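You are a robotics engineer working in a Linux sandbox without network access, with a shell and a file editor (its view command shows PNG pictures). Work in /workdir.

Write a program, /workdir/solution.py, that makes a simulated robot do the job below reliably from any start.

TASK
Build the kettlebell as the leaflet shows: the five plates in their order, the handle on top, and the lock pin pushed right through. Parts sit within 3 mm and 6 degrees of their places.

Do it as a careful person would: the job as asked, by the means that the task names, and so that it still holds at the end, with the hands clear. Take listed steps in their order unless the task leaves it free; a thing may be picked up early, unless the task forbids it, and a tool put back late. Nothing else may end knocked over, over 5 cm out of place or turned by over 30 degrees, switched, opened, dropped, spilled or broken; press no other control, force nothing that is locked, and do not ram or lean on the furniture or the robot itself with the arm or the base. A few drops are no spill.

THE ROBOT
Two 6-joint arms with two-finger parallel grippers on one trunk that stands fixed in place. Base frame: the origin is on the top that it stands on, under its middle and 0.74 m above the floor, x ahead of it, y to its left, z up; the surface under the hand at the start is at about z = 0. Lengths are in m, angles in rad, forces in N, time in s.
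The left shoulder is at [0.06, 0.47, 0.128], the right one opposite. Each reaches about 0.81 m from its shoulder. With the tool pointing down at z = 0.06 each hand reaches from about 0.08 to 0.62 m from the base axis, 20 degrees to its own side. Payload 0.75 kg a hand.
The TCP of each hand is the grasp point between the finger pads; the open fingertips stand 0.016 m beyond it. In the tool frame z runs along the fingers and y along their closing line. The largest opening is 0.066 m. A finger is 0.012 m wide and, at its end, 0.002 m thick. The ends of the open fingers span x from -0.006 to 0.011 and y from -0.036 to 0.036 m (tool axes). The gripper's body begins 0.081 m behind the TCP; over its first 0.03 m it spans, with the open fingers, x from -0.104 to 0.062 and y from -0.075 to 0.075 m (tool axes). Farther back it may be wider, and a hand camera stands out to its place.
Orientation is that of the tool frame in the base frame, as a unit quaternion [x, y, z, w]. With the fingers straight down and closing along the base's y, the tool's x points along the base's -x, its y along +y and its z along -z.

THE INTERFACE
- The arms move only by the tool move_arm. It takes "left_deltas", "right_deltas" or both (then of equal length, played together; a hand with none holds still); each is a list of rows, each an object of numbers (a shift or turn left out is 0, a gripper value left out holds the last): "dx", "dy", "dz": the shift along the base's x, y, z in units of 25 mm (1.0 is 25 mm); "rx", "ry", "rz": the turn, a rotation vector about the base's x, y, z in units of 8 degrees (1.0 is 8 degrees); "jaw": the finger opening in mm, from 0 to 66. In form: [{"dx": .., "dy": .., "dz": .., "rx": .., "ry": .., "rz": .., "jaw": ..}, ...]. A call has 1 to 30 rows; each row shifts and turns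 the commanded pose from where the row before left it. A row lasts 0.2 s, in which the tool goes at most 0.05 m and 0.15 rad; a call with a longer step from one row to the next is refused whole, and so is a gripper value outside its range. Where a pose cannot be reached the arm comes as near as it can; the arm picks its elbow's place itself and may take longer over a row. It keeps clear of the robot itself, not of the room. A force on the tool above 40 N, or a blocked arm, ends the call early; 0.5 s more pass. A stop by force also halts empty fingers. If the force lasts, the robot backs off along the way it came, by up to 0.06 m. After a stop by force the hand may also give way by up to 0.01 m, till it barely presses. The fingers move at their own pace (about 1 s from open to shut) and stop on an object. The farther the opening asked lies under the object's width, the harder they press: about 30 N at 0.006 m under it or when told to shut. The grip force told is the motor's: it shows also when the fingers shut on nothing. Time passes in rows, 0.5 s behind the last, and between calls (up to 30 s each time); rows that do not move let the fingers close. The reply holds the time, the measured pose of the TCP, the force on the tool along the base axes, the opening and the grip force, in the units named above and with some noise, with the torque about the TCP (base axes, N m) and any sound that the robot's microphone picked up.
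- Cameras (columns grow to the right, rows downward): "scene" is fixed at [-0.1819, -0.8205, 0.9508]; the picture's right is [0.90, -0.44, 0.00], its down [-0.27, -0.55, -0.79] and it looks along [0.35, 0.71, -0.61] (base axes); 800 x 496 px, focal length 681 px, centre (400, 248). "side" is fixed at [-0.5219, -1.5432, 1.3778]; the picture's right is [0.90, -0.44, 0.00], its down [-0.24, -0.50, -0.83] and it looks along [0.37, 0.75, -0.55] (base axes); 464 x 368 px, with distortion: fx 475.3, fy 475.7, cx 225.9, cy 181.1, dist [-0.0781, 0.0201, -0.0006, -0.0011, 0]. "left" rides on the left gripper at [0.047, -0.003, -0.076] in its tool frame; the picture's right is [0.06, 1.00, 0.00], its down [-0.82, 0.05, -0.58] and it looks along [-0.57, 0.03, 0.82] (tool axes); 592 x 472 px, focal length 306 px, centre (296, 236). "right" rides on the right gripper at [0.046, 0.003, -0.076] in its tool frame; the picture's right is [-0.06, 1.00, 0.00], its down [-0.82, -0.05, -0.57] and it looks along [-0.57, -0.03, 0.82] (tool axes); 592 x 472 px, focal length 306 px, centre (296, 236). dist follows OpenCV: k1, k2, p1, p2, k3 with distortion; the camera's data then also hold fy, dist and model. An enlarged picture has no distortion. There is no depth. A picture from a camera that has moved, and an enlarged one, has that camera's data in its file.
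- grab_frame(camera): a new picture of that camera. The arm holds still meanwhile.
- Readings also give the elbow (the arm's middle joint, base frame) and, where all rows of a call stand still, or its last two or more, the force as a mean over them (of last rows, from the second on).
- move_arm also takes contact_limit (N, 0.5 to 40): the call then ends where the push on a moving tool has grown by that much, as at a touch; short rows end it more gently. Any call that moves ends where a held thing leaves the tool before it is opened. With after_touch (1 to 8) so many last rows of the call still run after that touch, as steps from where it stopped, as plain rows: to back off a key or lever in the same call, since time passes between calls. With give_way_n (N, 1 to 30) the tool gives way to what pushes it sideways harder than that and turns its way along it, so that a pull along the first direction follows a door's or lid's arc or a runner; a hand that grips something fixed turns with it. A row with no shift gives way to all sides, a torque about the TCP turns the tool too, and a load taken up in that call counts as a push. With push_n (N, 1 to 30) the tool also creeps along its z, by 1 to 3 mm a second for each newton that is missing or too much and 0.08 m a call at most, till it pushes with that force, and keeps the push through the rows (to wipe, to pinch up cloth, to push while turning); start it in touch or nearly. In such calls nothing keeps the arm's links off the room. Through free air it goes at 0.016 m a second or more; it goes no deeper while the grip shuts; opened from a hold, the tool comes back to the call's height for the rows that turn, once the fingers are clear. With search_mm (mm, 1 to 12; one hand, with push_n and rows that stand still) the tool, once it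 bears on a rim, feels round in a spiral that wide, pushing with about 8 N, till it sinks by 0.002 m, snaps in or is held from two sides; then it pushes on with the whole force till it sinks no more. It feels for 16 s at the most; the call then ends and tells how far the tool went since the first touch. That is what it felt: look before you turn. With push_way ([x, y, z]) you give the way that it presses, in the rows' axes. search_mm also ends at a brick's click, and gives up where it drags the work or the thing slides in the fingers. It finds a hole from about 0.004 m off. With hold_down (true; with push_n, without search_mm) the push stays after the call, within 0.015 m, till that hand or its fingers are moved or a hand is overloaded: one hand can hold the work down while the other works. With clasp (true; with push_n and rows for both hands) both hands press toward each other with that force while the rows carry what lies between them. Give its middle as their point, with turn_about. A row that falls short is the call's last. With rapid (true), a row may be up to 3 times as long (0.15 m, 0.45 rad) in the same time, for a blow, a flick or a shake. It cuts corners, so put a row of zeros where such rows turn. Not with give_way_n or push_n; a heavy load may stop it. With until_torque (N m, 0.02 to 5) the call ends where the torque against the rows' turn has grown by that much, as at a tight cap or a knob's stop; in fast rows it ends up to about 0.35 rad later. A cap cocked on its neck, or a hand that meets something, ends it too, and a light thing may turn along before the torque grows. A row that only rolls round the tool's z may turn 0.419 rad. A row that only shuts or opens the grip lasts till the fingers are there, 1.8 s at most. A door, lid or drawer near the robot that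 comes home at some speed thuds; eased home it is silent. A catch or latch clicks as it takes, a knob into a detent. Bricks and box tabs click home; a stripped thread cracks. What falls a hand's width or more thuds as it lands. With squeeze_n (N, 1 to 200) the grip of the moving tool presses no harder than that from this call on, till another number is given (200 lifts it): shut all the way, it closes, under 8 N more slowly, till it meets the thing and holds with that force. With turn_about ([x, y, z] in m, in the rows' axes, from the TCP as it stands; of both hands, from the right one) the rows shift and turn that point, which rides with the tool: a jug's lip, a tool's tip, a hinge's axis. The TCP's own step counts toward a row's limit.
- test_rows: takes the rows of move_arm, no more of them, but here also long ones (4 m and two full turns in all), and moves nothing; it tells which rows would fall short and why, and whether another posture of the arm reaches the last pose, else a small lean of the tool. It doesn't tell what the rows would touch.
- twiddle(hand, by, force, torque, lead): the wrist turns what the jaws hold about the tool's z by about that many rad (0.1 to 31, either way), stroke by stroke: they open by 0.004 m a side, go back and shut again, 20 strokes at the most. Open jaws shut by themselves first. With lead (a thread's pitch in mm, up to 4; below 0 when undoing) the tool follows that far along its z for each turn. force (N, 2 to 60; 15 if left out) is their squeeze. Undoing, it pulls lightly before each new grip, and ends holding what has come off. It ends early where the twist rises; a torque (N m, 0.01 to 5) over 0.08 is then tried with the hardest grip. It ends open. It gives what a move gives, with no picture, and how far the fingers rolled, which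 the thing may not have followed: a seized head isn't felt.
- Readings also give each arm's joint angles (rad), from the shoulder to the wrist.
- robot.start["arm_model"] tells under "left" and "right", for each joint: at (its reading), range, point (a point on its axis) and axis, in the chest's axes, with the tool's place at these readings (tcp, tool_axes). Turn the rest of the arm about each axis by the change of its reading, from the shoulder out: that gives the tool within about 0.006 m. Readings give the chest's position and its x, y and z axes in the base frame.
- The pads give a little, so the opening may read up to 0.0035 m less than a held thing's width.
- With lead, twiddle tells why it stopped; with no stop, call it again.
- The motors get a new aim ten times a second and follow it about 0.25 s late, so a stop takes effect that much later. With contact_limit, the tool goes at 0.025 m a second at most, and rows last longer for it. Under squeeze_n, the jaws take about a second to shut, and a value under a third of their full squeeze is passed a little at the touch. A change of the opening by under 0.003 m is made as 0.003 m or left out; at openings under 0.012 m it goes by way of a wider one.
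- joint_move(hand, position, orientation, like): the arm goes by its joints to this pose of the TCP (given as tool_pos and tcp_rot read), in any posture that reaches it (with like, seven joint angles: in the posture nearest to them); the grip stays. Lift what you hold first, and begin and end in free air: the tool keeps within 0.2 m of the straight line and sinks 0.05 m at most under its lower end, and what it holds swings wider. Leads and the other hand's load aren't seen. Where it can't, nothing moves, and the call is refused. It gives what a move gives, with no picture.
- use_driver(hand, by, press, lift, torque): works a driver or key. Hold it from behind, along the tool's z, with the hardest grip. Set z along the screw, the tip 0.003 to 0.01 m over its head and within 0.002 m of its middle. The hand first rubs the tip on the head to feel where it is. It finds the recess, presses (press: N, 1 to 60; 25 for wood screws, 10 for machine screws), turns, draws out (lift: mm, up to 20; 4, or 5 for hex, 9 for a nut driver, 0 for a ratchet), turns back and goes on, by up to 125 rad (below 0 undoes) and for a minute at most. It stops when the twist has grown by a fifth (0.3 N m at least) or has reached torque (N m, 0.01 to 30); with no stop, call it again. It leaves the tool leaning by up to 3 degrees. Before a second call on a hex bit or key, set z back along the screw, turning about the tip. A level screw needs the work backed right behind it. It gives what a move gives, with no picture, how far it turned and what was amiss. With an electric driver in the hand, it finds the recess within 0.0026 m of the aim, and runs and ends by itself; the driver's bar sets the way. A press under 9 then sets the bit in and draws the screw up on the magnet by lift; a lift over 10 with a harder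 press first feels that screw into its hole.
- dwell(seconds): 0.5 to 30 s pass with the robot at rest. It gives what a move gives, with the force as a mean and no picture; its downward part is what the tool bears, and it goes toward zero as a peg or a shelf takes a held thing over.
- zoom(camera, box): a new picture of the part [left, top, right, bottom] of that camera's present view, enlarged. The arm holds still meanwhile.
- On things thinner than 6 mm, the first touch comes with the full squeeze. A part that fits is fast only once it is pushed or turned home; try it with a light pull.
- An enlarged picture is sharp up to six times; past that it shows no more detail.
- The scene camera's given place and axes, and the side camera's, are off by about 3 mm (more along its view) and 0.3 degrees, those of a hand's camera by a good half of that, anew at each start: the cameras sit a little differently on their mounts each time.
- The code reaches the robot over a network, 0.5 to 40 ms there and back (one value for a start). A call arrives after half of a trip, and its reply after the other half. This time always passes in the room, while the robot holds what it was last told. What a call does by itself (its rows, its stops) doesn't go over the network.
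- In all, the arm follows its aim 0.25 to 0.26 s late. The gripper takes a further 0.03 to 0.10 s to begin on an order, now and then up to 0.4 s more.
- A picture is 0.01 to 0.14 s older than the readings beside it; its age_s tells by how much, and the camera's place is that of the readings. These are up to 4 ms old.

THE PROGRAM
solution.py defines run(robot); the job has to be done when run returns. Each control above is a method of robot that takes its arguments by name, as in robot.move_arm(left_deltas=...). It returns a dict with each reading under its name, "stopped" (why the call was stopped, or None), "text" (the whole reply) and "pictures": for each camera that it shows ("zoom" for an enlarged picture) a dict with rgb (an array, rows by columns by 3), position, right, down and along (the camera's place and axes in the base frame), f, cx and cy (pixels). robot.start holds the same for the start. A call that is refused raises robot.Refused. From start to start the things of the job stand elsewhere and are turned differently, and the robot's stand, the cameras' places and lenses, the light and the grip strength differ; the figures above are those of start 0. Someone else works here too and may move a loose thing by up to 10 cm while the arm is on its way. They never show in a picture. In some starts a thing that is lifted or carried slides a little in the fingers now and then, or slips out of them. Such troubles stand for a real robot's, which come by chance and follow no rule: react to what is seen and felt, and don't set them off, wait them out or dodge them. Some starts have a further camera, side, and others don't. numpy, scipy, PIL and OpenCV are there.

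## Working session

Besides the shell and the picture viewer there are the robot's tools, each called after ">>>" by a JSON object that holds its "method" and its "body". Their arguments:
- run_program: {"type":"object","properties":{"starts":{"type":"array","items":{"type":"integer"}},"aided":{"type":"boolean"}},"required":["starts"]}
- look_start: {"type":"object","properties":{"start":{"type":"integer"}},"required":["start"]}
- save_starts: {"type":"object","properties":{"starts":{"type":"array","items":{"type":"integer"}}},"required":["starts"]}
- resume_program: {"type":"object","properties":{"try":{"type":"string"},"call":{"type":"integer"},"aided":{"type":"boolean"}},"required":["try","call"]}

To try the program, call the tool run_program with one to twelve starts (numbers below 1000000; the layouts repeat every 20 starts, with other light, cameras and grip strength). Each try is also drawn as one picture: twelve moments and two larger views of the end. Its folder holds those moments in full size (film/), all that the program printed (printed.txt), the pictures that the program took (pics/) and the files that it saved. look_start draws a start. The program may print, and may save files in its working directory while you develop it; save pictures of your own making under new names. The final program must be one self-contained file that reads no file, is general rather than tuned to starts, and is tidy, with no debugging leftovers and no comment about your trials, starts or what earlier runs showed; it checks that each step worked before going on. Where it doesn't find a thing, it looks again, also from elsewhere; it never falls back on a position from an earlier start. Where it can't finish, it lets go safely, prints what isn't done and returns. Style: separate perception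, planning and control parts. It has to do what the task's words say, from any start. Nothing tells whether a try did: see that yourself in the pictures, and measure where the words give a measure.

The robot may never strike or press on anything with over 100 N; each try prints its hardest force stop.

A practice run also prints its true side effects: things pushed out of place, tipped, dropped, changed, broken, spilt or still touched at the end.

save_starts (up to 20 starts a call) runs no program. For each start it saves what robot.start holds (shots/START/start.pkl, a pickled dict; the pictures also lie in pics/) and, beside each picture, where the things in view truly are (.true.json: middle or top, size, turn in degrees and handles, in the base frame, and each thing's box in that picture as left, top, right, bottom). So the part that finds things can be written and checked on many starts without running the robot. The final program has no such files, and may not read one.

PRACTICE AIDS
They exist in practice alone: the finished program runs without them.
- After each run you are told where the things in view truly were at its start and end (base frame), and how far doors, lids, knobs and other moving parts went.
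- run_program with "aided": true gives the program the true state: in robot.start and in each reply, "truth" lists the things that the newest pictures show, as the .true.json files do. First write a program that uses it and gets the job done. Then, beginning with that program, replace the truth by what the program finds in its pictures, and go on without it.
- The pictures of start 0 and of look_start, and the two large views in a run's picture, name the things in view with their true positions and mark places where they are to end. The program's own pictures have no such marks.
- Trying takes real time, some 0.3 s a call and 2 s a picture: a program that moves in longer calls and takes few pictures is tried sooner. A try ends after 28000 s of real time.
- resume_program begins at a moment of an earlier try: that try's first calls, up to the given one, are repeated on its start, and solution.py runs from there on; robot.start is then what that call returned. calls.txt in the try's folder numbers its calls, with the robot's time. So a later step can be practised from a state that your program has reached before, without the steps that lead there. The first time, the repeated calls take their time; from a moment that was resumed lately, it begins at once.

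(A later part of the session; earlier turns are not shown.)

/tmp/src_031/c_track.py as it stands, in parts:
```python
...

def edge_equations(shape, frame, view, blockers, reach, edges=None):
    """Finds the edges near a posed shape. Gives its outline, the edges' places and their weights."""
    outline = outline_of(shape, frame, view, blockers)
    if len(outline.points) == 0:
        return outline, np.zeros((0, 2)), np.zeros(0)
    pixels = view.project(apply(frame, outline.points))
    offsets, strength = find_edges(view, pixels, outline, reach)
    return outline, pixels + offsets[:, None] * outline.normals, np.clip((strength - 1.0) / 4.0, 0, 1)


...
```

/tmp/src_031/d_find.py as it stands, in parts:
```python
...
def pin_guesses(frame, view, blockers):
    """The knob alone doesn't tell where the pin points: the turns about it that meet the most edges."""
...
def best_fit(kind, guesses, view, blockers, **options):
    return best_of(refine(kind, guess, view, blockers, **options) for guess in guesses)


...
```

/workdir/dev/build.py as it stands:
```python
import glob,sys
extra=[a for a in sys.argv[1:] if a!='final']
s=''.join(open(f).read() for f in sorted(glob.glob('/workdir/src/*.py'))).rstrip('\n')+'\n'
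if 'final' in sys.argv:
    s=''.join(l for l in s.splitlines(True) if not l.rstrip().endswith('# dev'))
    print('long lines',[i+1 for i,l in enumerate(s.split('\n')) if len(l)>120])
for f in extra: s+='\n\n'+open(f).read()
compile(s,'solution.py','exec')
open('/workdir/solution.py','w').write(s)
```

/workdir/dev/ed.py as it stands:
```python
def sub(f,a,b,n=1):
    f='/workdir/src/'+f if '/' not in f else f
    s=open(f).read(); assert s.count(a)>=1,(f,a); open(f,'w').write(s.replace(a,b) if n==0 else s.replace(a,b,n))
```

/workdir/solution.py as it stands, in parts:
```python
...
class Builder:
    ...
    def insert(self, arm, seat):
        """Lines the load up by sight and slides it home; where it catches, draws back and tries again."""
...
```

```bash
cd /workdir && cat src/i_*.py; cat dev/drops.py
```

```text
# ----------------------------------------------------------------------------------------------
# Control: the job
# ----------------------------------------------------------------------------------------------

TRIES_PER_PART, MOVES_PER_TRY = 12, 5
# For each look on the way to a grasp: by how much the part may be off, and the distances to go on to.
CLOSING_IN = (((12 * MM, 12 * DEG), (45 * MM, 28 * MM)), ((12 * MM, 12 * DEG), (14 * MM, 5 * MM, 0)),
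              ((4 * MM, 8 * DEG), ()))
SIDE_STEPS = np.array([(0, 0), (0, 0), (0, 0), (1.2, 0), (-1.2, 0), (0, 1.2), (0, -1.2)]) * MM
CATCH_FORCE, HOME_FORCE = 7, 20  # N: a part has met something; the pin is pushed home


class Builder:
    """Puts the parts on, one after the other."""

    def __init__(self, robot):
        self.bench = Bench(robot)
        self.stock = self.bench.stock
        self.mishaps = (Setback, robot.Refused, np.linalg.LinAlgError)
        self.move, self.failures, self.last_seen = None, [], X * 0.3

    @property
    def kind(self):
        return ORDER[len(self.stock.built)]

    @property
    def seat(self):
        return self.bench.seat

    def build(self):
        self.persist(self.bench.take_bearings, self.clear_hands)
        for step in range(len(ORDER)):
            log('STEP', step, ORDER[step])  # dev
            self.move, self.failures = None, []
            self.persist(functools.partial(self.add_part, step), self.recover)
        self.persist(self.bench.park, self.clear_hands)

    def persist(self, action, remedy):
        for attempt in range(TRIES_PER_PART):
            try:
                if attempt:
                    remedy()
                return action()
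            except self.mishaps as mishap:
                print(f"Setback: {mishap}.")
                log(f"SETBACK: {mishap}.")  # dev
                reason = str(mishap)
        raise Setback(reason)

    def add_part(self, step):
        for _ in range(MOVES_PER_TRY):
            if len(self.stock.built) == step:
                self.carry_out(self.plan(self.bench.find(self.kind, self.last_seen)))
        if len(self.stock.built) == step:
            raise Setback(f"the {self.kind} part doesn't get within reach of its seat")

    def plan(self, things):
        """The best move for one of some alike parts. One that has fallen onto something comes first."""
        bench = self.bench
        parked = {hand: arm_bodies(bench.other(arm).chain, REST, OPEN) for hand, arm in bench.arms.items()}
        strays = [thing for thing in things if thing.place[2] > 4 * MM]
        for choice in (strays, [thing for thing in things if thing not in strays]):
            move = best_move([Planner(bench.chains, {hand: self.stock.bodies(thing) + parked[hand] for hand in parked},
                                      thing, self.seat, self.failures) for thing in choice])
            if move:
                return move
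        for thing in things:
            thing.doubt = np.inf
        raise Setback(f"no hand can take the {self.kind} part as it lies")

    def carry_out(self, plan):
        log('  plan', plan.hand, round(plan.cost, 2), 'source', six(plan.source), 'grasp', six(plan.grasp), 'seat', plan.seat and six(plan.seat.frame), 'pull', plan.pull is not None and plan.pull * 1000, plan.pushes)  # dev
        arm, self.move = self.bench.arms[plan.hand], plan
        plan.thing.doubt = np.inf
        self.bench.park(self.bench.other(arm))
        arm.open_to(plan.opening)
        self.bench.go(arm, arm.chain.reach(plan.source @ plan.grasp @ pose(-Z * APPROACH)))
        if plan.pushes:
            return self.push(arm, plan)
        source = self.close_in(arm, plan)
        if source is None:
            return
        self.grip(arm, plan.thing, source)
        if plan.pull is not None:
            arm.glide(shifted(arm.tool, plan.pull), 5 * MM, touching=True)
            self.release(arm)
        elif self.seat.guides(source):
            self.fit(arm, self.seat.nearest(self.kind, source))
        else:
            arm.glide(shifted(arm.tool, Z * LIFT))
            self.gauge_load(arm, watched=False)
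            if plan.seat.depth > 0:
                self.fit(arm, self.carry(arm, [self.seat]))
            else:
                self.set_down(arm, [plan.seat])

    def push(self, arm, plan):
        start, lead = plan.source @ plan.grasp, unit(plan.pull) * PUSH_GAP
        for back in (30 * MM, 10 * MM, 0):
            if arm.glide(start @ pose(-Z * back), 5 * MM, contact_limit=25) and back > 0:
                raise Setback(f"the {arm.hand} hand met something on its way to the {plan.thing.kind} part")
        arm.glide(shifted(start, lead + plan.pull), 4 * MM, touching=True, contact_limit=25)
        arm.glide(shifted(arm.tool, -lead / 2), touching=True)
        arm.glide(arm.tool @ pose(-Z * RETREAT), 5 * MM)
        plan.thing.frame = shifted(plan.thing.frame, plan.pull)
        self.last_seen = plan.thing.place

    def close_in(self, arm, plan):
        """Brings the open fingers to a part, looking at each stage. Gives its pose; None calls for a new plan."""
        bench, thing, source = self.bench, plan.thing, plan.source

        def tool(back):
            return source @ plan.grasp @ pose(-Z * back)

        for tolerance, stages in CLOSING_IN:
            guess, slack = bench.expect(Thing(thing.kind, source), 2 * GRIP_SLACK)
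            view = bench.look(arm)
            dump('hover', thing.kind, guess, view, self.stock.bodies(thing), slack)  # dev
            fit = confirm(thing.kind, guess, view, self.stock.bodies(thing), slack)
            log('    hover', fit and (st6(step_between(source, fit.frame)), round(fit.support, 2), fit.count))  # dev
            if fit is None:
                raise Setback(f"the {thing.kind} part isn't where it was")
            if not is_near(fit.frame, source, *tolerance):
                arm.glide(tool(APPROACH))
                thing.frame, thing.doubt = fit.frame, 0.0
                return None
            source = fit.frame
            for back in stages:
                if arm.glide(tool(back), 5 * MM, contact_limit=25) and back > 5 * MM:
                    raise Setback(f"the {arm.hand} hand met something on its way to the {thing.kind} part")
                log('    down', round(back * 1000), st6(step_between(tool(back), arm.tool)), arm.force)  # dev
        if (inv(tool(0)) @ arm.tool)[2, 3] < -1.5 * MM:
            arm.glide(tool(0), contact_limit=15)
        return source

    def grip(self, arm, thing, source):
        arm.grip()
        log('    grip', arm.opening, arm.force)  # dev
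        if not -5 * MM < arm.opening - WIDTHS[thing.kind] < 4 * MM:
            raise Setback(f"the {arm.hand} hand didn't get hold of the {thing.kind} part")
        self.stock.loose.remove(thing)
        arm.load = Thing(thing.kind, inv(arm.tool) @ source)

    def gauge_load(self, arm, watched):
        """Corrects the load's pose in the hand by sight. Tells if it showed."""
        frame = self.bench.gauge(arm.held, arm, watched)
        log('    gauge', None if frame is None else st6(step_between(arm.held.frame, frame)))  # dev
        if frame is not None:
            arm.load.frame = inv(arm.tool) @ frame
        return frame is not None

    def carry(self, arm, seats):
        """Brings the load to the entrance of the first of some seats that this grasp serves for."""
        kind, bench = arm.load.kind, self.bench
        space = Space(arm.chain, self.stock.bodies() + bench.other(arm).bodies, opening_for(kind))
        for seat in seats:
            cost, seat = best_seat(space, kind, seat, inv(arm.load.frame))
            goal = arm.chain.reach(seat.entrance @ inv(arm.load.frame)) if np.isfinite(cost) else None
            if goal is not None and bench.space(arm).route(arm.q, goal):
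                bench.go(arm, goal)
                return seat
        raise Setback(f"the {kind} part can't be put down as it is held")

    def fit(self, arm, seat):
        """Puts the load on its seat, lets go and checks that it sits there."""
        self.bench.post_watch(arm, seat)
        self.insert(arm, seat)
        thing = self.release(arm)
        if not self.accept(thing, self.bench.gauge(thing, arm)):
            raise Setback(f"the {thing.kind} part doesn't sit right")

    def accept(self, thing, frame):
        """Enters a loose part as built if the pose in which it was seen is home. Tells if it is."""
        if frame is None:
            return False
        log('  SEATED', thing.kind, st6(step_between(self.seat.nearest(thing.kind, frame).frame, frame)))  # dev
        if not self.seat.holds(thing.kind, frame):
            return False
        self.stock.build_in(thing, self.seat.nearest(thing.kind, frame).frame)
        return True

    def insert(self, arm, seat):
        """Lines the load up by sight and slides it home; where it catches, draws back and tries again."""
        sideways = np.array([axis for axis in seat.frame[:3, :3].T if abs(axis @ seat.way) < 0.5])
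        for side_step in SIDE_STEPS:
            if not (seat.guides(arm.held.frame) or self.gauge_load(arm, watched=True)):
                raise Setback(f"the {arm.load.kind} part doesn't show in the hand")
            if self.slide(arm, replace(seat, frame=shifted(seat.frame, side_step @ sideways))):
                return
            self.withdraw(arm, seat)
        raise Setback(f"the {arm.load.kind} part doesn't go on")

    def withdraw(self, arm, seat):
        back = seat.remaining(seat.entrance) - seat.remaining(arm.held.frame)
        arm.glide(shifted(arm.tool, -seat.way * back), 4 * MM)

    def slide(self, arm, seat):
        """Moves the load along the seat's way in short steps till something resists. Tells if it is home."""
        aim, free = seat.remaining(arm.held.frame), []
        while aim > -12 * MM:
            clear, before = aim - seat.depth, seat.remaining(arm.held.frame)
            aim -= 4 * MM if clear > -14 * MM or aim < 14 * MM else 10 * MM
            stopped = arm.glide(seat.before(aim) @ inv(arm.load.frame), 3 * MM, touching=clear < 6 * MM)
            if stopped == OUT_OF_REACH and clear > 0:
                raise Setback(f"the {arm.load.kind} part can't be lined up as it is held")
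            if 4 * MM < clear <= 8 * MM:
                self.gauge_load(arm, watched=seat.depth > 0)
            resistance = -arm.force @ seat.way
            log('    in', round(aim * 1000), round((aim - seat.depth) * 1000), st6(step_between(seat.before(aim), arm.held.frame)), arm.force, arm.opening)  # dev
            limit = HOME_FORCE if seat.way[2] > -0.5 and aim < 20 * MM else CATCH_FORCE
            caught = len(free) >= 2 and clear < 4 * MM and resistance > np.median(free[-4:]) + limit
            rests = aim < -6 * MM and before - 0.7 * MM < seat.remaining(arm.held.frame) < 0.7 * MM
            if stopped or caught or rests:
                break
            free.append(resistance)
        return seat.remaining(arm.held.frame) < 2.5 * MM

    def release(self, arm):
        """Eases off, opens the fingers and draws them back. Gives the part, entered as a loose one."""
        arm.glide(arm.tool, touching=True)
        thing, arm.load = replace(arm.held, doubt=np.inf), None
        self.stock.loose.append(thing)
        self.last_seen = thing.place
        arm.open_to(opening_for(thing.kind))
        arm.glide(arm.tool @ pose(-Z * RETREAT), 5 * MM)
        return thing

    def set_down(self, arm, seats):
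        self.slide(arm, self.carry(arm, seats))
        self.release(arm)

    def put_aside(self, arm):
        """Sets the load down on a free place: as it should lie or, failing that, as it is held."""
        self.gauge_load(arm, watched=False)
        held = arm.held
        as_held = pose(rotation=held.frame[:3, :3])
        rests = (*table_stances(held.kind), shifted(as_held, -Z * lowest(held.kind, as_held)))
        spares = [spare_seats(held.kind, rest, held.place, self.stock.bodies()) for rest in rests]
        self.set_down(arm, (seat for seats in spares for seat in itertools.islice(seats, 150)))

    def back_off(self):
        """Draws both hands, and what they hold, away from everything."""
        for arm in self.bench.arms.values():
            if arm.load is None:
                arm.open_to(min(OPEN, arm.opening + 22 * MM))
                if self.bench.space(arm).gap(arm.q) < FREE_GAP:
                    arm.glide(arm.tool @ pose(-Z * RETREAT), 5 * MM)
            elif self.seat.guides(arm.held.frame):
                self.withdraw(arm, self.seat)
        self.bench.park()

    def clear_hands(self):
        self.back_off()
        for arm in self.bench.arms.values():
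            if arm.load is not None:
                self.put_aside(arm)
        self.bench.park()

    def recover(self):
        """Empties the hands and looks afresh at the kettlebell, and for the part: it may have fallen, even home."""
        bench, stock, kind = self.bench, self.stock, self.kind
        if self.move:
            self.failures.append(self.move)
            self.last_seen, self.move = bench.arms[self.move.hand].tool[:3, 3], None
        self.back_off()
        views, stock.tumbled = bench.find_kettlebell(), kind
        if any(arm.load for arm in bench.arms.values()):
            return self.clear_hands()
        thing = bench.seek_on_way(kind, views)
        if thing:
            return self.accept(thing, thing.frame)
        for view in views:
            dump('update', view, stock)  # dev
            stock.update(view)
        for thing in stock.of_kind(kind):
            thing.doubt = np.inf
        log('  recover', six(stock.base.frame), [(six(t.frame), np.round(t.doubt * 1000)) for t in stock.of_kind(kind)])  # dev


def run(robot):
    LOG.append(open('out.txt', 'w', buffering=1))  # dev
    builder = Builder(robot)
    try:
        builder.build()
        print("The kettlebell is built.")
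    except Setback as setback:
        missing = ", ".join(ORDER[len(builder.stock.built):]) or "none"
        print(f"Not done: {setback}. Parts still missing: {missing}.")
        try:
            builder.persist(builder.clear_hands, builder.back_off)
        except Setback as further:
            print(f"The hands aren't clear: {further}.")
import random
_send, _run = Arm.send, run
PLAN = {}


def send(self, rows, **options):
    if self.load is not None and "jaw" not in rows[0]:
        b = PLAN["builder"]
        step = len(b.stock.built)
        mode = PLAN.get(step)
        held = self.held
        seat = b.seat
        travelling = len(rows) > 8
        over = np.linalg.norm(np.cross(held.place - seat.frame[:3, 3], seat.way)) < 0.01
        depth = seat.depth - seat.remaining(held.frame)
        k = None
        if mode == "travel" and travelling:
            k = RNG.randrange(len(rows) // 3, len(rows))
        elif mode == "above" and over and not travelling and depth > -RNG.uniform(0, 0.025):
            k = 0
        elif mode == "on" and over and depth > RNG.uniform(0.002, 0.6 * seat.depth):
            k = 0
        elif mode == "beside" and over and not travelling:
            PLAN.pop(step)
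            a = RNG.uniform(0, 2 * np.pi)
            self.glide(shifted(self.tool, turn(Z * a) @ X * RNG.uniform(0.02, 0.07)))
            k = 0
        if k is not None:
            PLAN.pop(step, None)
            if k:
                _send(self, rows[:k], **options)
            log("FORCED DROP", mode, held.kind, six(self.held.frame))
            print("FORCED DROP", mode, held.kind)
            _send(self, [{"jaw": float(min(66, self.opening / MM + 14))}])
            _send(self, [{"jaw": 0.0}])
            if self.opening > 0.01:
                log("   caught again")
            return "slipped, measured"
    return _send(self, rows, **options)


Arm.send = send
_init = Builder.__init__


def init(self, robot):
    global RNG
    _init(self, robot)
    RNG = random.Random(int(np.asarray(robot.start["pictures"]["scene"]["rgb"]).sum()))
    PLAN["builder"] = self
    for step in DROP_STEPS():
        PLAN[step] = RNG.choice(DROP_MODES)


Builder.__init__ = init
DROP_MODES = ["travel", "beside", "beside"]


def DROP_STEPS():
    return [5, 6]
```

```bash
cd /workdir && cat dev/sec.sh; ls runs | tail -14; dev/sec.sh 031_start309 "STEP 6" 90 "anchor\|sight" | cut -c1-220
```

```text
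#!/bin/bash
# run from-pattern count [exclude] [width]
n=$(grep -n "$2" runs/$1/out.txt | sed -n "${5:-1}p" | cut -d: -f1)
tail -n +$n runs/$1/out.txt | grep -v "dump\|anchor\|kettlebell [0-9]\|sight .* None\|^      at \|${4:-zzzz}" | head -$3 | sed 's/array//g; s/np.float64//g; s/  */ /g; s/ sd .*//; s/; the commanded pose[a-z ,'"'"']*//' | cut -c1-190
030_start216
030_start218
031_start211
031_start301
031_start302
031_start304
031_start305
031_start306
031_start308
031_start309
031_start311
031_start315
031_start317
031_start319
STEP 6 pin
 inspect pin [ 316. -202.6 16.7 -0. -13.1 -0. ] [(([ 313.1, -200.8, 16.7, -0.3, -13. , -2.6]), (5.0))]
 plan right 0.47 source [ 313.1 -200.8 16.7 -0.3 -13. -2.6] grasp [-21.8 0. 6.9 0. 140. 0. ] seat [316.6 129.7 101. 30. -0. -0. ] pull False False
 hover (([-0.2, 0.1, -0.9, -4.8, 0.2, 1.4]), 1.0, 95)
 down 45 [-0.7 0.3 -1. 0.6 0. -0.2] [-1.2 -5.4 1.2]
 down 28 [ 0.4 0.9 -0.3 -0. -0.1 0.6] [-1.4 -2.9 1.8]
 hover (([-0.3, -0. , -0.1, -0.2, -0.1, 0.2]), 0.97, 105)
 down 14 [-0.2 -0.1 -1. -0.2 0.1 -0.2] [-0.6 -4.1 1.6]
 down 5 [ 0. -0.1 1.3 0.1 0.1 -0.1] [-0.7 0.2 2.1]
 down 0 [-0.1 2.2 1.2 0.3 0. 0.4] [-2.6 -3.1 3.4]
 hover (([-0.4, 0.3, 0.2, 1.5, 0. , 0.5]), 0.85, 94)
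 grip 0.0208 [-1.6 -3.8 2.6]
 gauge [-0.2 0.9 0.2 0.3 0.3 -2.8]
 gauge [-0.4 -1. 1. -1.2 0.4 0.8]
 in 84 20 [-0.6 -0.7 -3.3 -0.5 0.1 0.3] [ 0.1 -0.2 1. ] 0.0208
 in 80 16 [0.3 1.2 0.6 0.3 0. 0.1] [-1.2 -7.3 -0.5] 0.0208
 in 76 12 [-1.3 1.1 0.1 0.5 0.2 -0.1] [ 0.3 6.2 -0.1] 0.0208
 in 72 8 [ 1.2 -0.2 -0.8 -0.2 -0. 0.3] [-0.7 7.4 0.5] 0.0208
 in 68 4 [ 0.1 -0.9 -0.6 -0.2 0. 0.2] [-1.4 -7. -0.8] 0.0208
 gauge [ 0.3 0.8 0.2 -0.3 -0.2 0.3]
 in 64 0 [-0. 1.2 2.9 0.1 -0.4 0.3] [-1.3 -9.5 1.4] 0.0208
 in 60 -4 [-2. 2.2 2.6 0.3 -0.3 0.3] [0. 2.6 2.4] 0.0208
 in 56 -8 [-0.6 1.2 1.7 0.4 -0.1 -0. ] [-0.4 0.1 1.7] 0.0208
 in 52 -12 [-0.4 0.7 0.8 0.4 -0. -0. ] [-0.2 2.7 2. ] 0.0208
 in 48 -16 [-0.3 1. 1.9 0.6 0.2 -0.2] [ -1.7 -10.7 -0.3] 0.0208
 in 38 -26 [-2.1 1.4 1.8 0.5 0.4 -0.3] [-2.3 -8.9 -0.6] 0.0208
 in 28 -36 [-1. 1.4 1.6 0.4 0. -0.4] [ -2.3 -12.5 0.6] 0.0208
 in 18 -46 [ 0. 0.9 1.1 0.2 0.1 -0.2] [-1.4 -7. -0.4] 0.0208
 in 8 -56 [-2.1 1.2 1.5 0.2 0.2 -0.3] [-2.3 -9. 0.3] 0.0208
 in 4 -60 [-0.9 1.2 1. 0.6 0.2 -0.3] [0.1 1.5 2. ] 0.0208
 in 0 -64 [-1.2 0.3 0.6 0.2 0.1 0.1] [-2.9 -8.9 -0.1] 0.0208
 in -4 -68 [-5.2 1.4 1.1 0.4 0.6 -0.2] [ -6.4 -13.9 1.1] 0.0208
 in -8 -72 [-9. 1.9 0.7 0.4 0.7 -0.3] [-10.4 -18.5 2.1] 0.0208
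 in -12 -76 [-12.8 3. 0.2 0.5 1. -0.5] [-13.8 -22.6 1.8] 0.0208
 in -16 -80 [-16.6 3.5 -0.9 0.1 0.7 0.3] [-13.8 -17.5 4.9] 0.0208
 SEATED pin [-2.5 0.8 -0.1 0. 0.1 -0.5]
SETBACK: the pin part doesn't sit right.
 SEATED pin [-0.6 -0.2 -0.7 -0. -0.1 0. ]
```

```bash
cd /workdir && dev/sec.sh 031_start304 "STEP 5" 90 "anchor\|sight\|down" | cut -c1-240
```

```text
STEP 5 handle
 plan right 1.79 source [ 447.2 -119.4 0.3 0.5 0.1 -2.3] grasp [ 0. 0. 105. -9.7 133.3 -23.5] seat [353.8 131. 87. 0. 0. 90.1] pull False False
 hover (([-0.2, -0.7, -2.9, -0.1, 0.1, 0.2]), 0.99, 84)
 hover (([-0.3, 0.3, 0.1, -0.1, -0.3, -0.1]), 0.98, 94)
 hover (([-1.6, -0. , 0.5, -0.1, 0. , -0.1]), 0.96, 86)
 grip 0.0232 [-1.6 1.3 5.1]
 gauge [ 0.9 1. 0.2 0.4 -0.5 0.3]
 gauge [ 0.8 14.3 0.7 7.5 0.2 2.9]
SETBACK: the handle part can't be lined up as it is held.
 gauge [ 24.3 5.7 -8.3 3. -16. 0.3]
 in 47 47 [ 0.6 -0.3 -0.9 -0.2 -0. -0.3] [-7.1 -7.7 -6.3] 0.0224
 in 43 43 [ 0.7 0.2 -0.1 -0. 0. -0.2] [ 0.9 2.3 -1.2] 0.0224
 in 39 39 [-1.4 0.1 -2.5 0. 0.1 0.1] [ 3. 3.5 -2.1] 0.0224
 in 35 35 [ 0.2 0.9 1.5 0.3 -0.2 0.3] [ 1. 0.9 -1.9] 0.0224
 in 31 31 [ 0.5 -1. 1.1 -0.1 0. -0.2] [ 1. 2.1 -1.1] 0.0224
 in 27 27 [ 0.4 -0.1 0.4 -0.3 0.1 -0.2] [ 2.1 1. -1.1] 0.0224
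 in 23 23 [-1.3 0. -2.4 0. 0.3 0.2] [ 6.5 7.4 -2.7] 0.0224
 in 19 19 [-0.4 0.9 -0.7 0.3 -0. 0.2] [ 7. 8.6 -3.6] 0.0224
 in 15 15 [ 0.2 -0.2 -2. -0.4 0.1 -0.5] [ 1.2 1.4 -1.3] 0.0224
 in 11 11 [ 0.8 -0.4 0.5 -0.2 -0. -0.3] [ 4.6 5.8 -2.5] 0.0224
 in 7 7 [-0.5 0.2 0.7 0.2 0.2 -0. ] [ 0.2 2.2 -0.2] 0.0224
 gauge [-1.1 0.3 0.9 0.5 1.3 0.5]
 in 3 3 [ 0.3 -0.3 -0.8 0.3 1. 0.8] [ 1.1 0.4 -1.4] 0.0224
 in -1 -1 [ 0.1 -0.1 0.7 0.1 -0.2 0.3] [ 7.1 8.9 -3.5] 0.0224
 in -5 -5 [ 0.7 1.1 4.5 0.6 -0.1 -0.1] [2.2 1.4 4.9] 0.0224
 in -9 -9 [ 0.9 2.2 7.8 0.8 -0.1 -0.1] [1.8 0.5 9.5] 0.022
 inspect handle [291.1 2. -1.4 -0.2 -1.3 180. ] [(([289.6, -0.5, 0.9, 1.6, -0.1, 179.5]), (5.0))]
 plan left 0.36 source [289.6 -0.5 0.9 0. 1. -0.5] grasp [ 0. 0. 105. 0. 165. 0.] seat [353.8 131. 87. 0. 0. -89.9] pull False False
 hover (([ 0.7, 0.4, -3.5, -0.1, -1.5, 0.6]), 1.0, 82)
 hover (([ 0. , -0.2, 0.9, 0. , 0.7, -0. ]), 1.0, 75)
 hover (([-0.4, 0.4, 0.7, 0.2, -0.3, -0. ]), 1.0, 97)
 grip 0.0212 [-0.2 -2.6 7.4]
 gauge [-0.7 -0.1 0.8 0.2 -0.1 -0.1]
 gauge [0.8 0.6 0.8 0. 0.1 0.1]
 in 54 25 [-1.5 2.3 2.7 -0.3 -0.3 0.2] [-5.6 6.3 -9.6] 0.0212
 in 50 21 [ 1.9 -0.9 0.6 -0.3 -0.3 -0.1] [-5. 6.3 -7. ] 0.0212
 in 46 17 [ 1. -1. 1.5 -0.2 -0.1 -0.1] [ 2.3 -1. -0.5] 0.0212
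 in 42 13 [-0.8 0.8 -1.3 0.3 0.1 -0.3] [ 6.4 -5.9 -0.2] 0.0212
 in 38 9 [-0.3 -0.2 -1.5 0. 0. -0. ] [ 7.1 -7. -0.8] 0.0212
 in 34 5 [-0.4 0.2 0. 0. 0. 0.1] [ 7.5 -8.1 -1. ] 0.0212
 gauge [ 0. -0.2 -0.4 -0.2 -0. 0. ]
 in 30 1 [-0.1 0.1 0.4 -0.1 0. 0. ] [ 5. -7.3 -1. ] 0.0212
 in 26 -3 [ 0.6 0.5 1.3 -0. -0.3 -0.2] [ 2.5 -2.2 -1.1] 0.0212
 in 22 -7 [-0. -0.5 0.5 -0.2 -0.1 -0. ] [ 0.8 0. -0.5] 0.0212
 in 18 -11 [-0.1 -0.7 -0.1 -0.1 0.1 -0.2] [ 0.6 -0.5 -1. ] 0.0212
 in 14 -15 [ 0.2 -0.2 -0.6 -0. 0. -0.1] [ 3.4 -3.7 -0.6] 0.0212
 in 4 -25 [ 0.5 -0.6 1.1 -0.2 -0.2 -0.2] [ 0.9 -0.1 -0.2] 0.0212
 in 0 -29 [ 0.7 -0.1 0.8 -0.1 -0.2 -0.1] [ 1.4 -1. 3.4] 0.0212
 in -4 -33 [ 1.1 -0.2 4.5 -0.2 -0.3 0. ] [ 1.4 0.6 11.9] 0.0212
 SEATED handle [ 1. 0.7 -0.4 0.3 -0.1 0.3]
STEP 6 pin
 plan right 0.5 source [ 325.9 -199.7 16.7 0.2 -13.2 2. ] grasp [ -20.5 0. 7.8 -173.9 0. -46.6] seat [325.8 131. 101. 30. 0. 0.1] pull False False
 hover (([-0.8, 1.8, -0.6, -1.3, 2.6, -2. ]), 0.99, 100)
 hover (([-0.7, -0.3, 0.5, -1.6, 0.1, -0.3]), 0.94, 119)
 hover (([ 0. , -0. , 1.2, -1.7, -2.5, -0.2]), 1.0, 156)
 grip 0.0204 [-1.3 -3.9 1.4]
 gauge [ 0.2 0.9 -0.3 1.3 0.1 -1.1]
 gauge [-1.7 0.7 -0.2 0.7 -0.3 0.5]
 in 85 21 [ 0.7 0.5 3. 0.2 -0. 0.3] [-0.1 -0.5 -4.8] 0.0204
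 in 81 17 [-1.1 -0.2 1.7 0.1 0.1 -0.2] [ -1.2 -10.8 -1.9] 0.0204
 in 77 13 [-0.2 0.2 -0.6 -0.1 -0.1 -0.4] [-2.1 -9.2 -0.2] 0.0204
 in 73 9 [ 0.6 0.4 -0.7 -0.1 0.1 0.2] [ 0.3 4.8 -1.2] 0.0204
 in 69 5 [0.4 0.3 0.2 0.3 0.1 0.2] [-1.6 -5.3 -2.7] 0.0204
 gauge [ 0. 0.3 0.2 2.5 -0.1 -0. ]
 in 65 1 [-0.7 0.4 1.4 2.6 -0.1 -0.2] [-1.8 -9.2 -1.6] 0.0204
 in 61 -3 [-1.9 1.2 3. 0.4 -0.1 0.1] [ -2.1 -10. -1. ] 0.0204
 in 57 -7 [-4.1 1.4 2.3 0.4 0.2 -0.2] [-2.7 -7. -2.2] 0.0204
 in 53 -11 [-2.1 1.4 1.8 0.2 0.2 0.1] [ -3.5 -10.4 -3.4] 0.0204
 in 49 -15 [-2.6 1.3 1.8 0.3 0.2 0.1] [ -2.7 -10.9 -1.2] 0.0204
 in 39 -25 [-1.6 1.3 1.7 0.2 0.1 0.2] [ -3.3 -10.5 -1.8] 0.0204
 in 29 -35 [-2.8 1.2 1.4 0.3 0.1 0.2] [-3.7 -9.8 -2. ] 0.0204
 in 19 -45 [-2.4 -0.1 1.6 0.2 0. 0. ] [-3.2 -9.3 -1.9] 0.0204
 in 9 -55 [-0.7 0.7 1.4 0.3 0. -0.1] [ -1.9 -12.1 -2.4] 0.0204
 in 5 -59 [-1. 0.4 1.6 0.1 0. -0.3] [ -4.3 -11.6 -2.2] 0.0204
 in 1 -63 [-1.5 1. 1.2 0.4 0. 0.1] [ -3.8 -10.3 -1.9] 0.0204
 in -3 -67 [-4.7 1.5 1.4 0.5 0.3 -0. ] [ -6.3 -14.8 -2. ] 0.0204
 in -7 -71 [-8.7 1.7 1.3 0.3 0.4 0.1] [ -9. -16.9 -2.1] 0.0204
 in -11 -75 [-12.7 2. 1. 0.1 0.6 0.2] [-11. -19.2 0.1] 0.0204
 in -15 -79 [-16.8 3.6 0.2 0.2 1.6 -0.3] [-15.5 -21.7 3.1] 0.0208
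 SEATED pin [-0.4 1.3 0.3 -0. 0.1 -0.3]
```

```bash
cd /workdir && cp solution.py /tmp/solution_dev_031.py && python3 dev/build.py final && wc -l solution.py && grep -n "dev\b\|log(\|dump(\|six(\|st6(" solution.py; awk 'length>120{print FILENAME": "FNR": "length}' solution.py
```

```text
long lines [666, 1122, 1132]
2213 solution.py
solution.py: 666: 121
solution.py: 1122: 122
solution.py: 1132: 123
```

```bash
cd /workdir && sed -n '666p;1122p;1132p' solution.py; cat dev/ed.py; python3 - <<'E'
import ast,re
src=open('/workdir/solution.py').read()
t=ast.parse(src)
names=[]
for n in ast.walk(t):
    if isinstance(n,(ast.FunctionDef,ast.ClassDef)): names.append(n.name)
for n in t.body:
    if isinstance(n,ast.Assign):
        for tg in n.targets:
            for m in ast.walk(tg):
                if isinstance(m,ast.Name): names.append(m.id)
    if isinstance(n,(ast.Import,ast.ImportFrom)):
        for a in n.names: names.append((a.asname or a.name).split('.')[0])
for nm in sorted(set(names)):
    c=len(re.findall(r'\b'+re.escape(nm)+r'\b',src))
    if c<2: print('unused?',nm,c)
# unused args / locals
for f in ast.walk(t):
    if isinstance(f,ast.FunctionDef):
        loads={n.id for n in ast.walk(f) if isinstance(n,ast.Name) and isinstance(n.ctx,ast.Load)}
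        stores={n.id for n in ast.walk(f) if isinstance(n,ast.Name) and isinstance(n.ctx,ast.Store)}
        args={a.arg for a in f.args.args}
        for u in (stores|args)-loads-{'_','self'}: print('unused local',f.name,u)
# attributes only stored
st={n.attr for n in ast.walk(t) if isinstance(n,ast.Attribute) and isinstance(n.ctx,ast.Store)}
ld={n.attr for n in ast.walk(t) if isinstance(n,ast.Attribute) and isinstance(n.ctx,ast.Load)}
print('attrs',st-ld)
# blank lines
L=src.split('\n')
for i,l in enumerate(L):
    if l.startswith('# ------') and not L[i-1].startswith('#'):
        k=0
        while L[i-1-k]=='': k+=1
        if k!=2: print('blank',i+1,k)
    if l!=l.rstrip(): print('trailing',i+1)
E
head -22 solution.py
```

```text
    fits = [best_fit(kind, pin_guesses(guess, view, blockers) if kind == "pin" else [guess], view, blockers, slack=slack)
        """The cost of a way through joint readings; infinite unless its room grows from `least` at the ends to `most`."""
        return np.linalg.norm(steps, axis=1).sum() + 0.1 * np.abs(np.diff(path, axis=0)).max(axis=1).sum() + 6 * low_flight
def sub(f,a,b,n=1):
    f='/workdir/src/'+f if '/' not in f else f
    s=open(f).read(); assert s.count(a)>=1,(f,a); open(f,'w').write(s.replace(a,b) if n==0 else s.replace(a,b,n))
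unused local edge_equations edges
attrs set()
blank 868 1
"""Builds the kettlebell: five plates and the handle go over the post, the pin locks them."""
import copy
import functools
import itertools
from dataclasses import dataclass, field, replace

import cv2
import numpy as np
from scipy.ndimage import gaussian_filter1d
from scipy.spatial import ConvexHull
from scipy.spatial.distance import cdist
from scipy.spatial.transform import Rotation

MM = 0.001
DEG = np.pi / 180
X, Y, Z = np.eye(3)


# ----------------------------------------------------------------------------------------------
# Geometry: poses are 4 x 4 matrices
# ----------------------------------------------------------------------------------------------
```

```bash
cd /workdir && python3 - <<'E'
import sys; sys.path.insert(0,'dev')
from ed import sub
sub('d_find.py','''    fits = [best_fit(kind, pin_guesses(guess, view, blockers) if kind == "pin" else [guess], view, blockers, slack=slack)
            for guess in guesses]
''','''    choices = [pin_guesses(guess, view, blockers) if kind == "pin" else [guess] for guess in guesses]
    fits = [best_fit(kind, choice, view, blockers, slack=slack) for choice in choices]
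''')
sub('f_plan.py','''"""The cost of a way through joint readings; infinite unless its room grows from `least` at the ends to `most`."""''','''"""The cost of a way through postures; infinite unless its room grows from `least` at the ends to `most`."""''')
sub('f_plan.py','''        return np.linalg.norm(steps, axis=1).sum() + 0.1 * np.abs(np.diff(path, axis=0)).max(axis=1).sum() + 6 * low_flight
''','''        turning = np.abs(np.diff(path, axis=0)).max(axis=1).sum()
        return np.linalg.norm(steps, axis=1).sum() + 0.1 * turning + 6 * low_flight
''')
sub('c_track.py','def edge_equations(shape, frame, view, blockers, reach, edges=None):','def edges_near(shape, frame, view, blockers, reach):')
sub('c_track.py','edge_equations(','edges_near(',0)
sub('d_find.py','edge_equations(','edges_near(',0)
s=open('src/e_kin.py').read(); open('src/e_kin.py','w').write('\n'+s)
E
python3 dev/build.py final; python3 - <<'E'
L=open('/workdir/solution.py').read().split('\n')
for i,l in enumerate(L):
    if l.startswith('# ------') and not L[i-1].startswith('#'):
        k=0
        while L[i-1-k]=='': k+=1
        if k!=2: print('blank',i+1,k)
E
grep -n "edge_equations" -r src dev | head; grep -n "#" solution.py | grep -v "# -----"; cp solution.py /tmp/final_a.py; cp -r src /tmp/src_final_a
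```

```text
long lines []
dev/good_021.py:400:def edge_equations(shape, frame, view, blockers, reach, edges=None):
dev/good_021.py:431:            outline, edges, weights = edge_equations(shape, frame @ place, view, [*blockers, *others], reach)
dev/good_021.py:601:    weights = edge_equations(SHAPES[kind], frame, view, blockers, 5)[2]
dev/shapefit.py:29:                ol,ed,w=edge_equations(sh,o[1],v,[],reach[min(rd,3)]); k=w>0.3
dev/shapefit.py:71:                T=shifted(o[1],[dx*MM,dy*MM,0]); ol,ed,w=edge_equations(sh,T,o[0][0],[],5); sc=w.sum()
20:# Geometry: poses are 4 x 4 matrices
91:# Shapes of the parts
171:ORDER = ("teal", "yellow", "red", "yellow", "teal", "handle", "pin")  # as the leaflet shows
173:MASSES = {"teal": 0.49, "yellow": 0.57, "red": 0.62, "handle": 0.45, "pin": 0.05}  # kg
229:          "fence": Shape([box((0, -900, 0), (300, 900, 270))])}  # stands in for the leaflet till that is found
236:    doubt: float = 0.0  # how far off its place may be
294:# Perception: pictures, and the fit of a part's outline to the edges in them
297:# Mixes of red, green and blue that fall from the inside of an outline to its outside.
429:    total: int  # points of the outline that are in view
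430:    count: int  # those of them that lie on an edge
431:    spread: np.ndarray = None  # covariance of a step of the pose
489:# Perception: finding the parts
643:        fit = Fit(guess, 1, 1)  # too little of its outline is in view to tell more than its colour does
724:        self.tumbled = None  # the kind of a part that may have fallen
811:# Perception: where a part is against the kettlebell
870:# Planning: the arm's kinematics and what is wrong with its readings
887:        self.mount = np.eye(4)  # the camera in the tool frame
1022:# Planning: keeping clear of things
1025:CRUISE_HEIGHT = 135 * MM  # above every loose part
1027:MOST_MOMENT = 1.16  # kg m that a shoulder lifts
1187:# Planning: how to take a part and where to put it
1194:LYING = 101  # degrees by which the handle is tipped when it lies on its side
1335:    source: np.ndarray  # the part's frame where it lies
1336:    grasp: np.ndarray   # the tool in that frame
1517:# Planning: where to look from
1556:# Control: one arm
1575:    SAG = np.array([0, -14, -5, 0, -2, 0]) * 1e-3  # rad by which the command has to lead against gravity
1696:# Control: both arms at the table, getting about and looking
1938:# Control: the job
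1942:# For each look on the way to a grasp: by how much the part may be off, and the distances to go on to.
1946:CATCH_FORCE, HOME_FORCE = 7, 20  # N: a part has met something; the pin is pushed home
```

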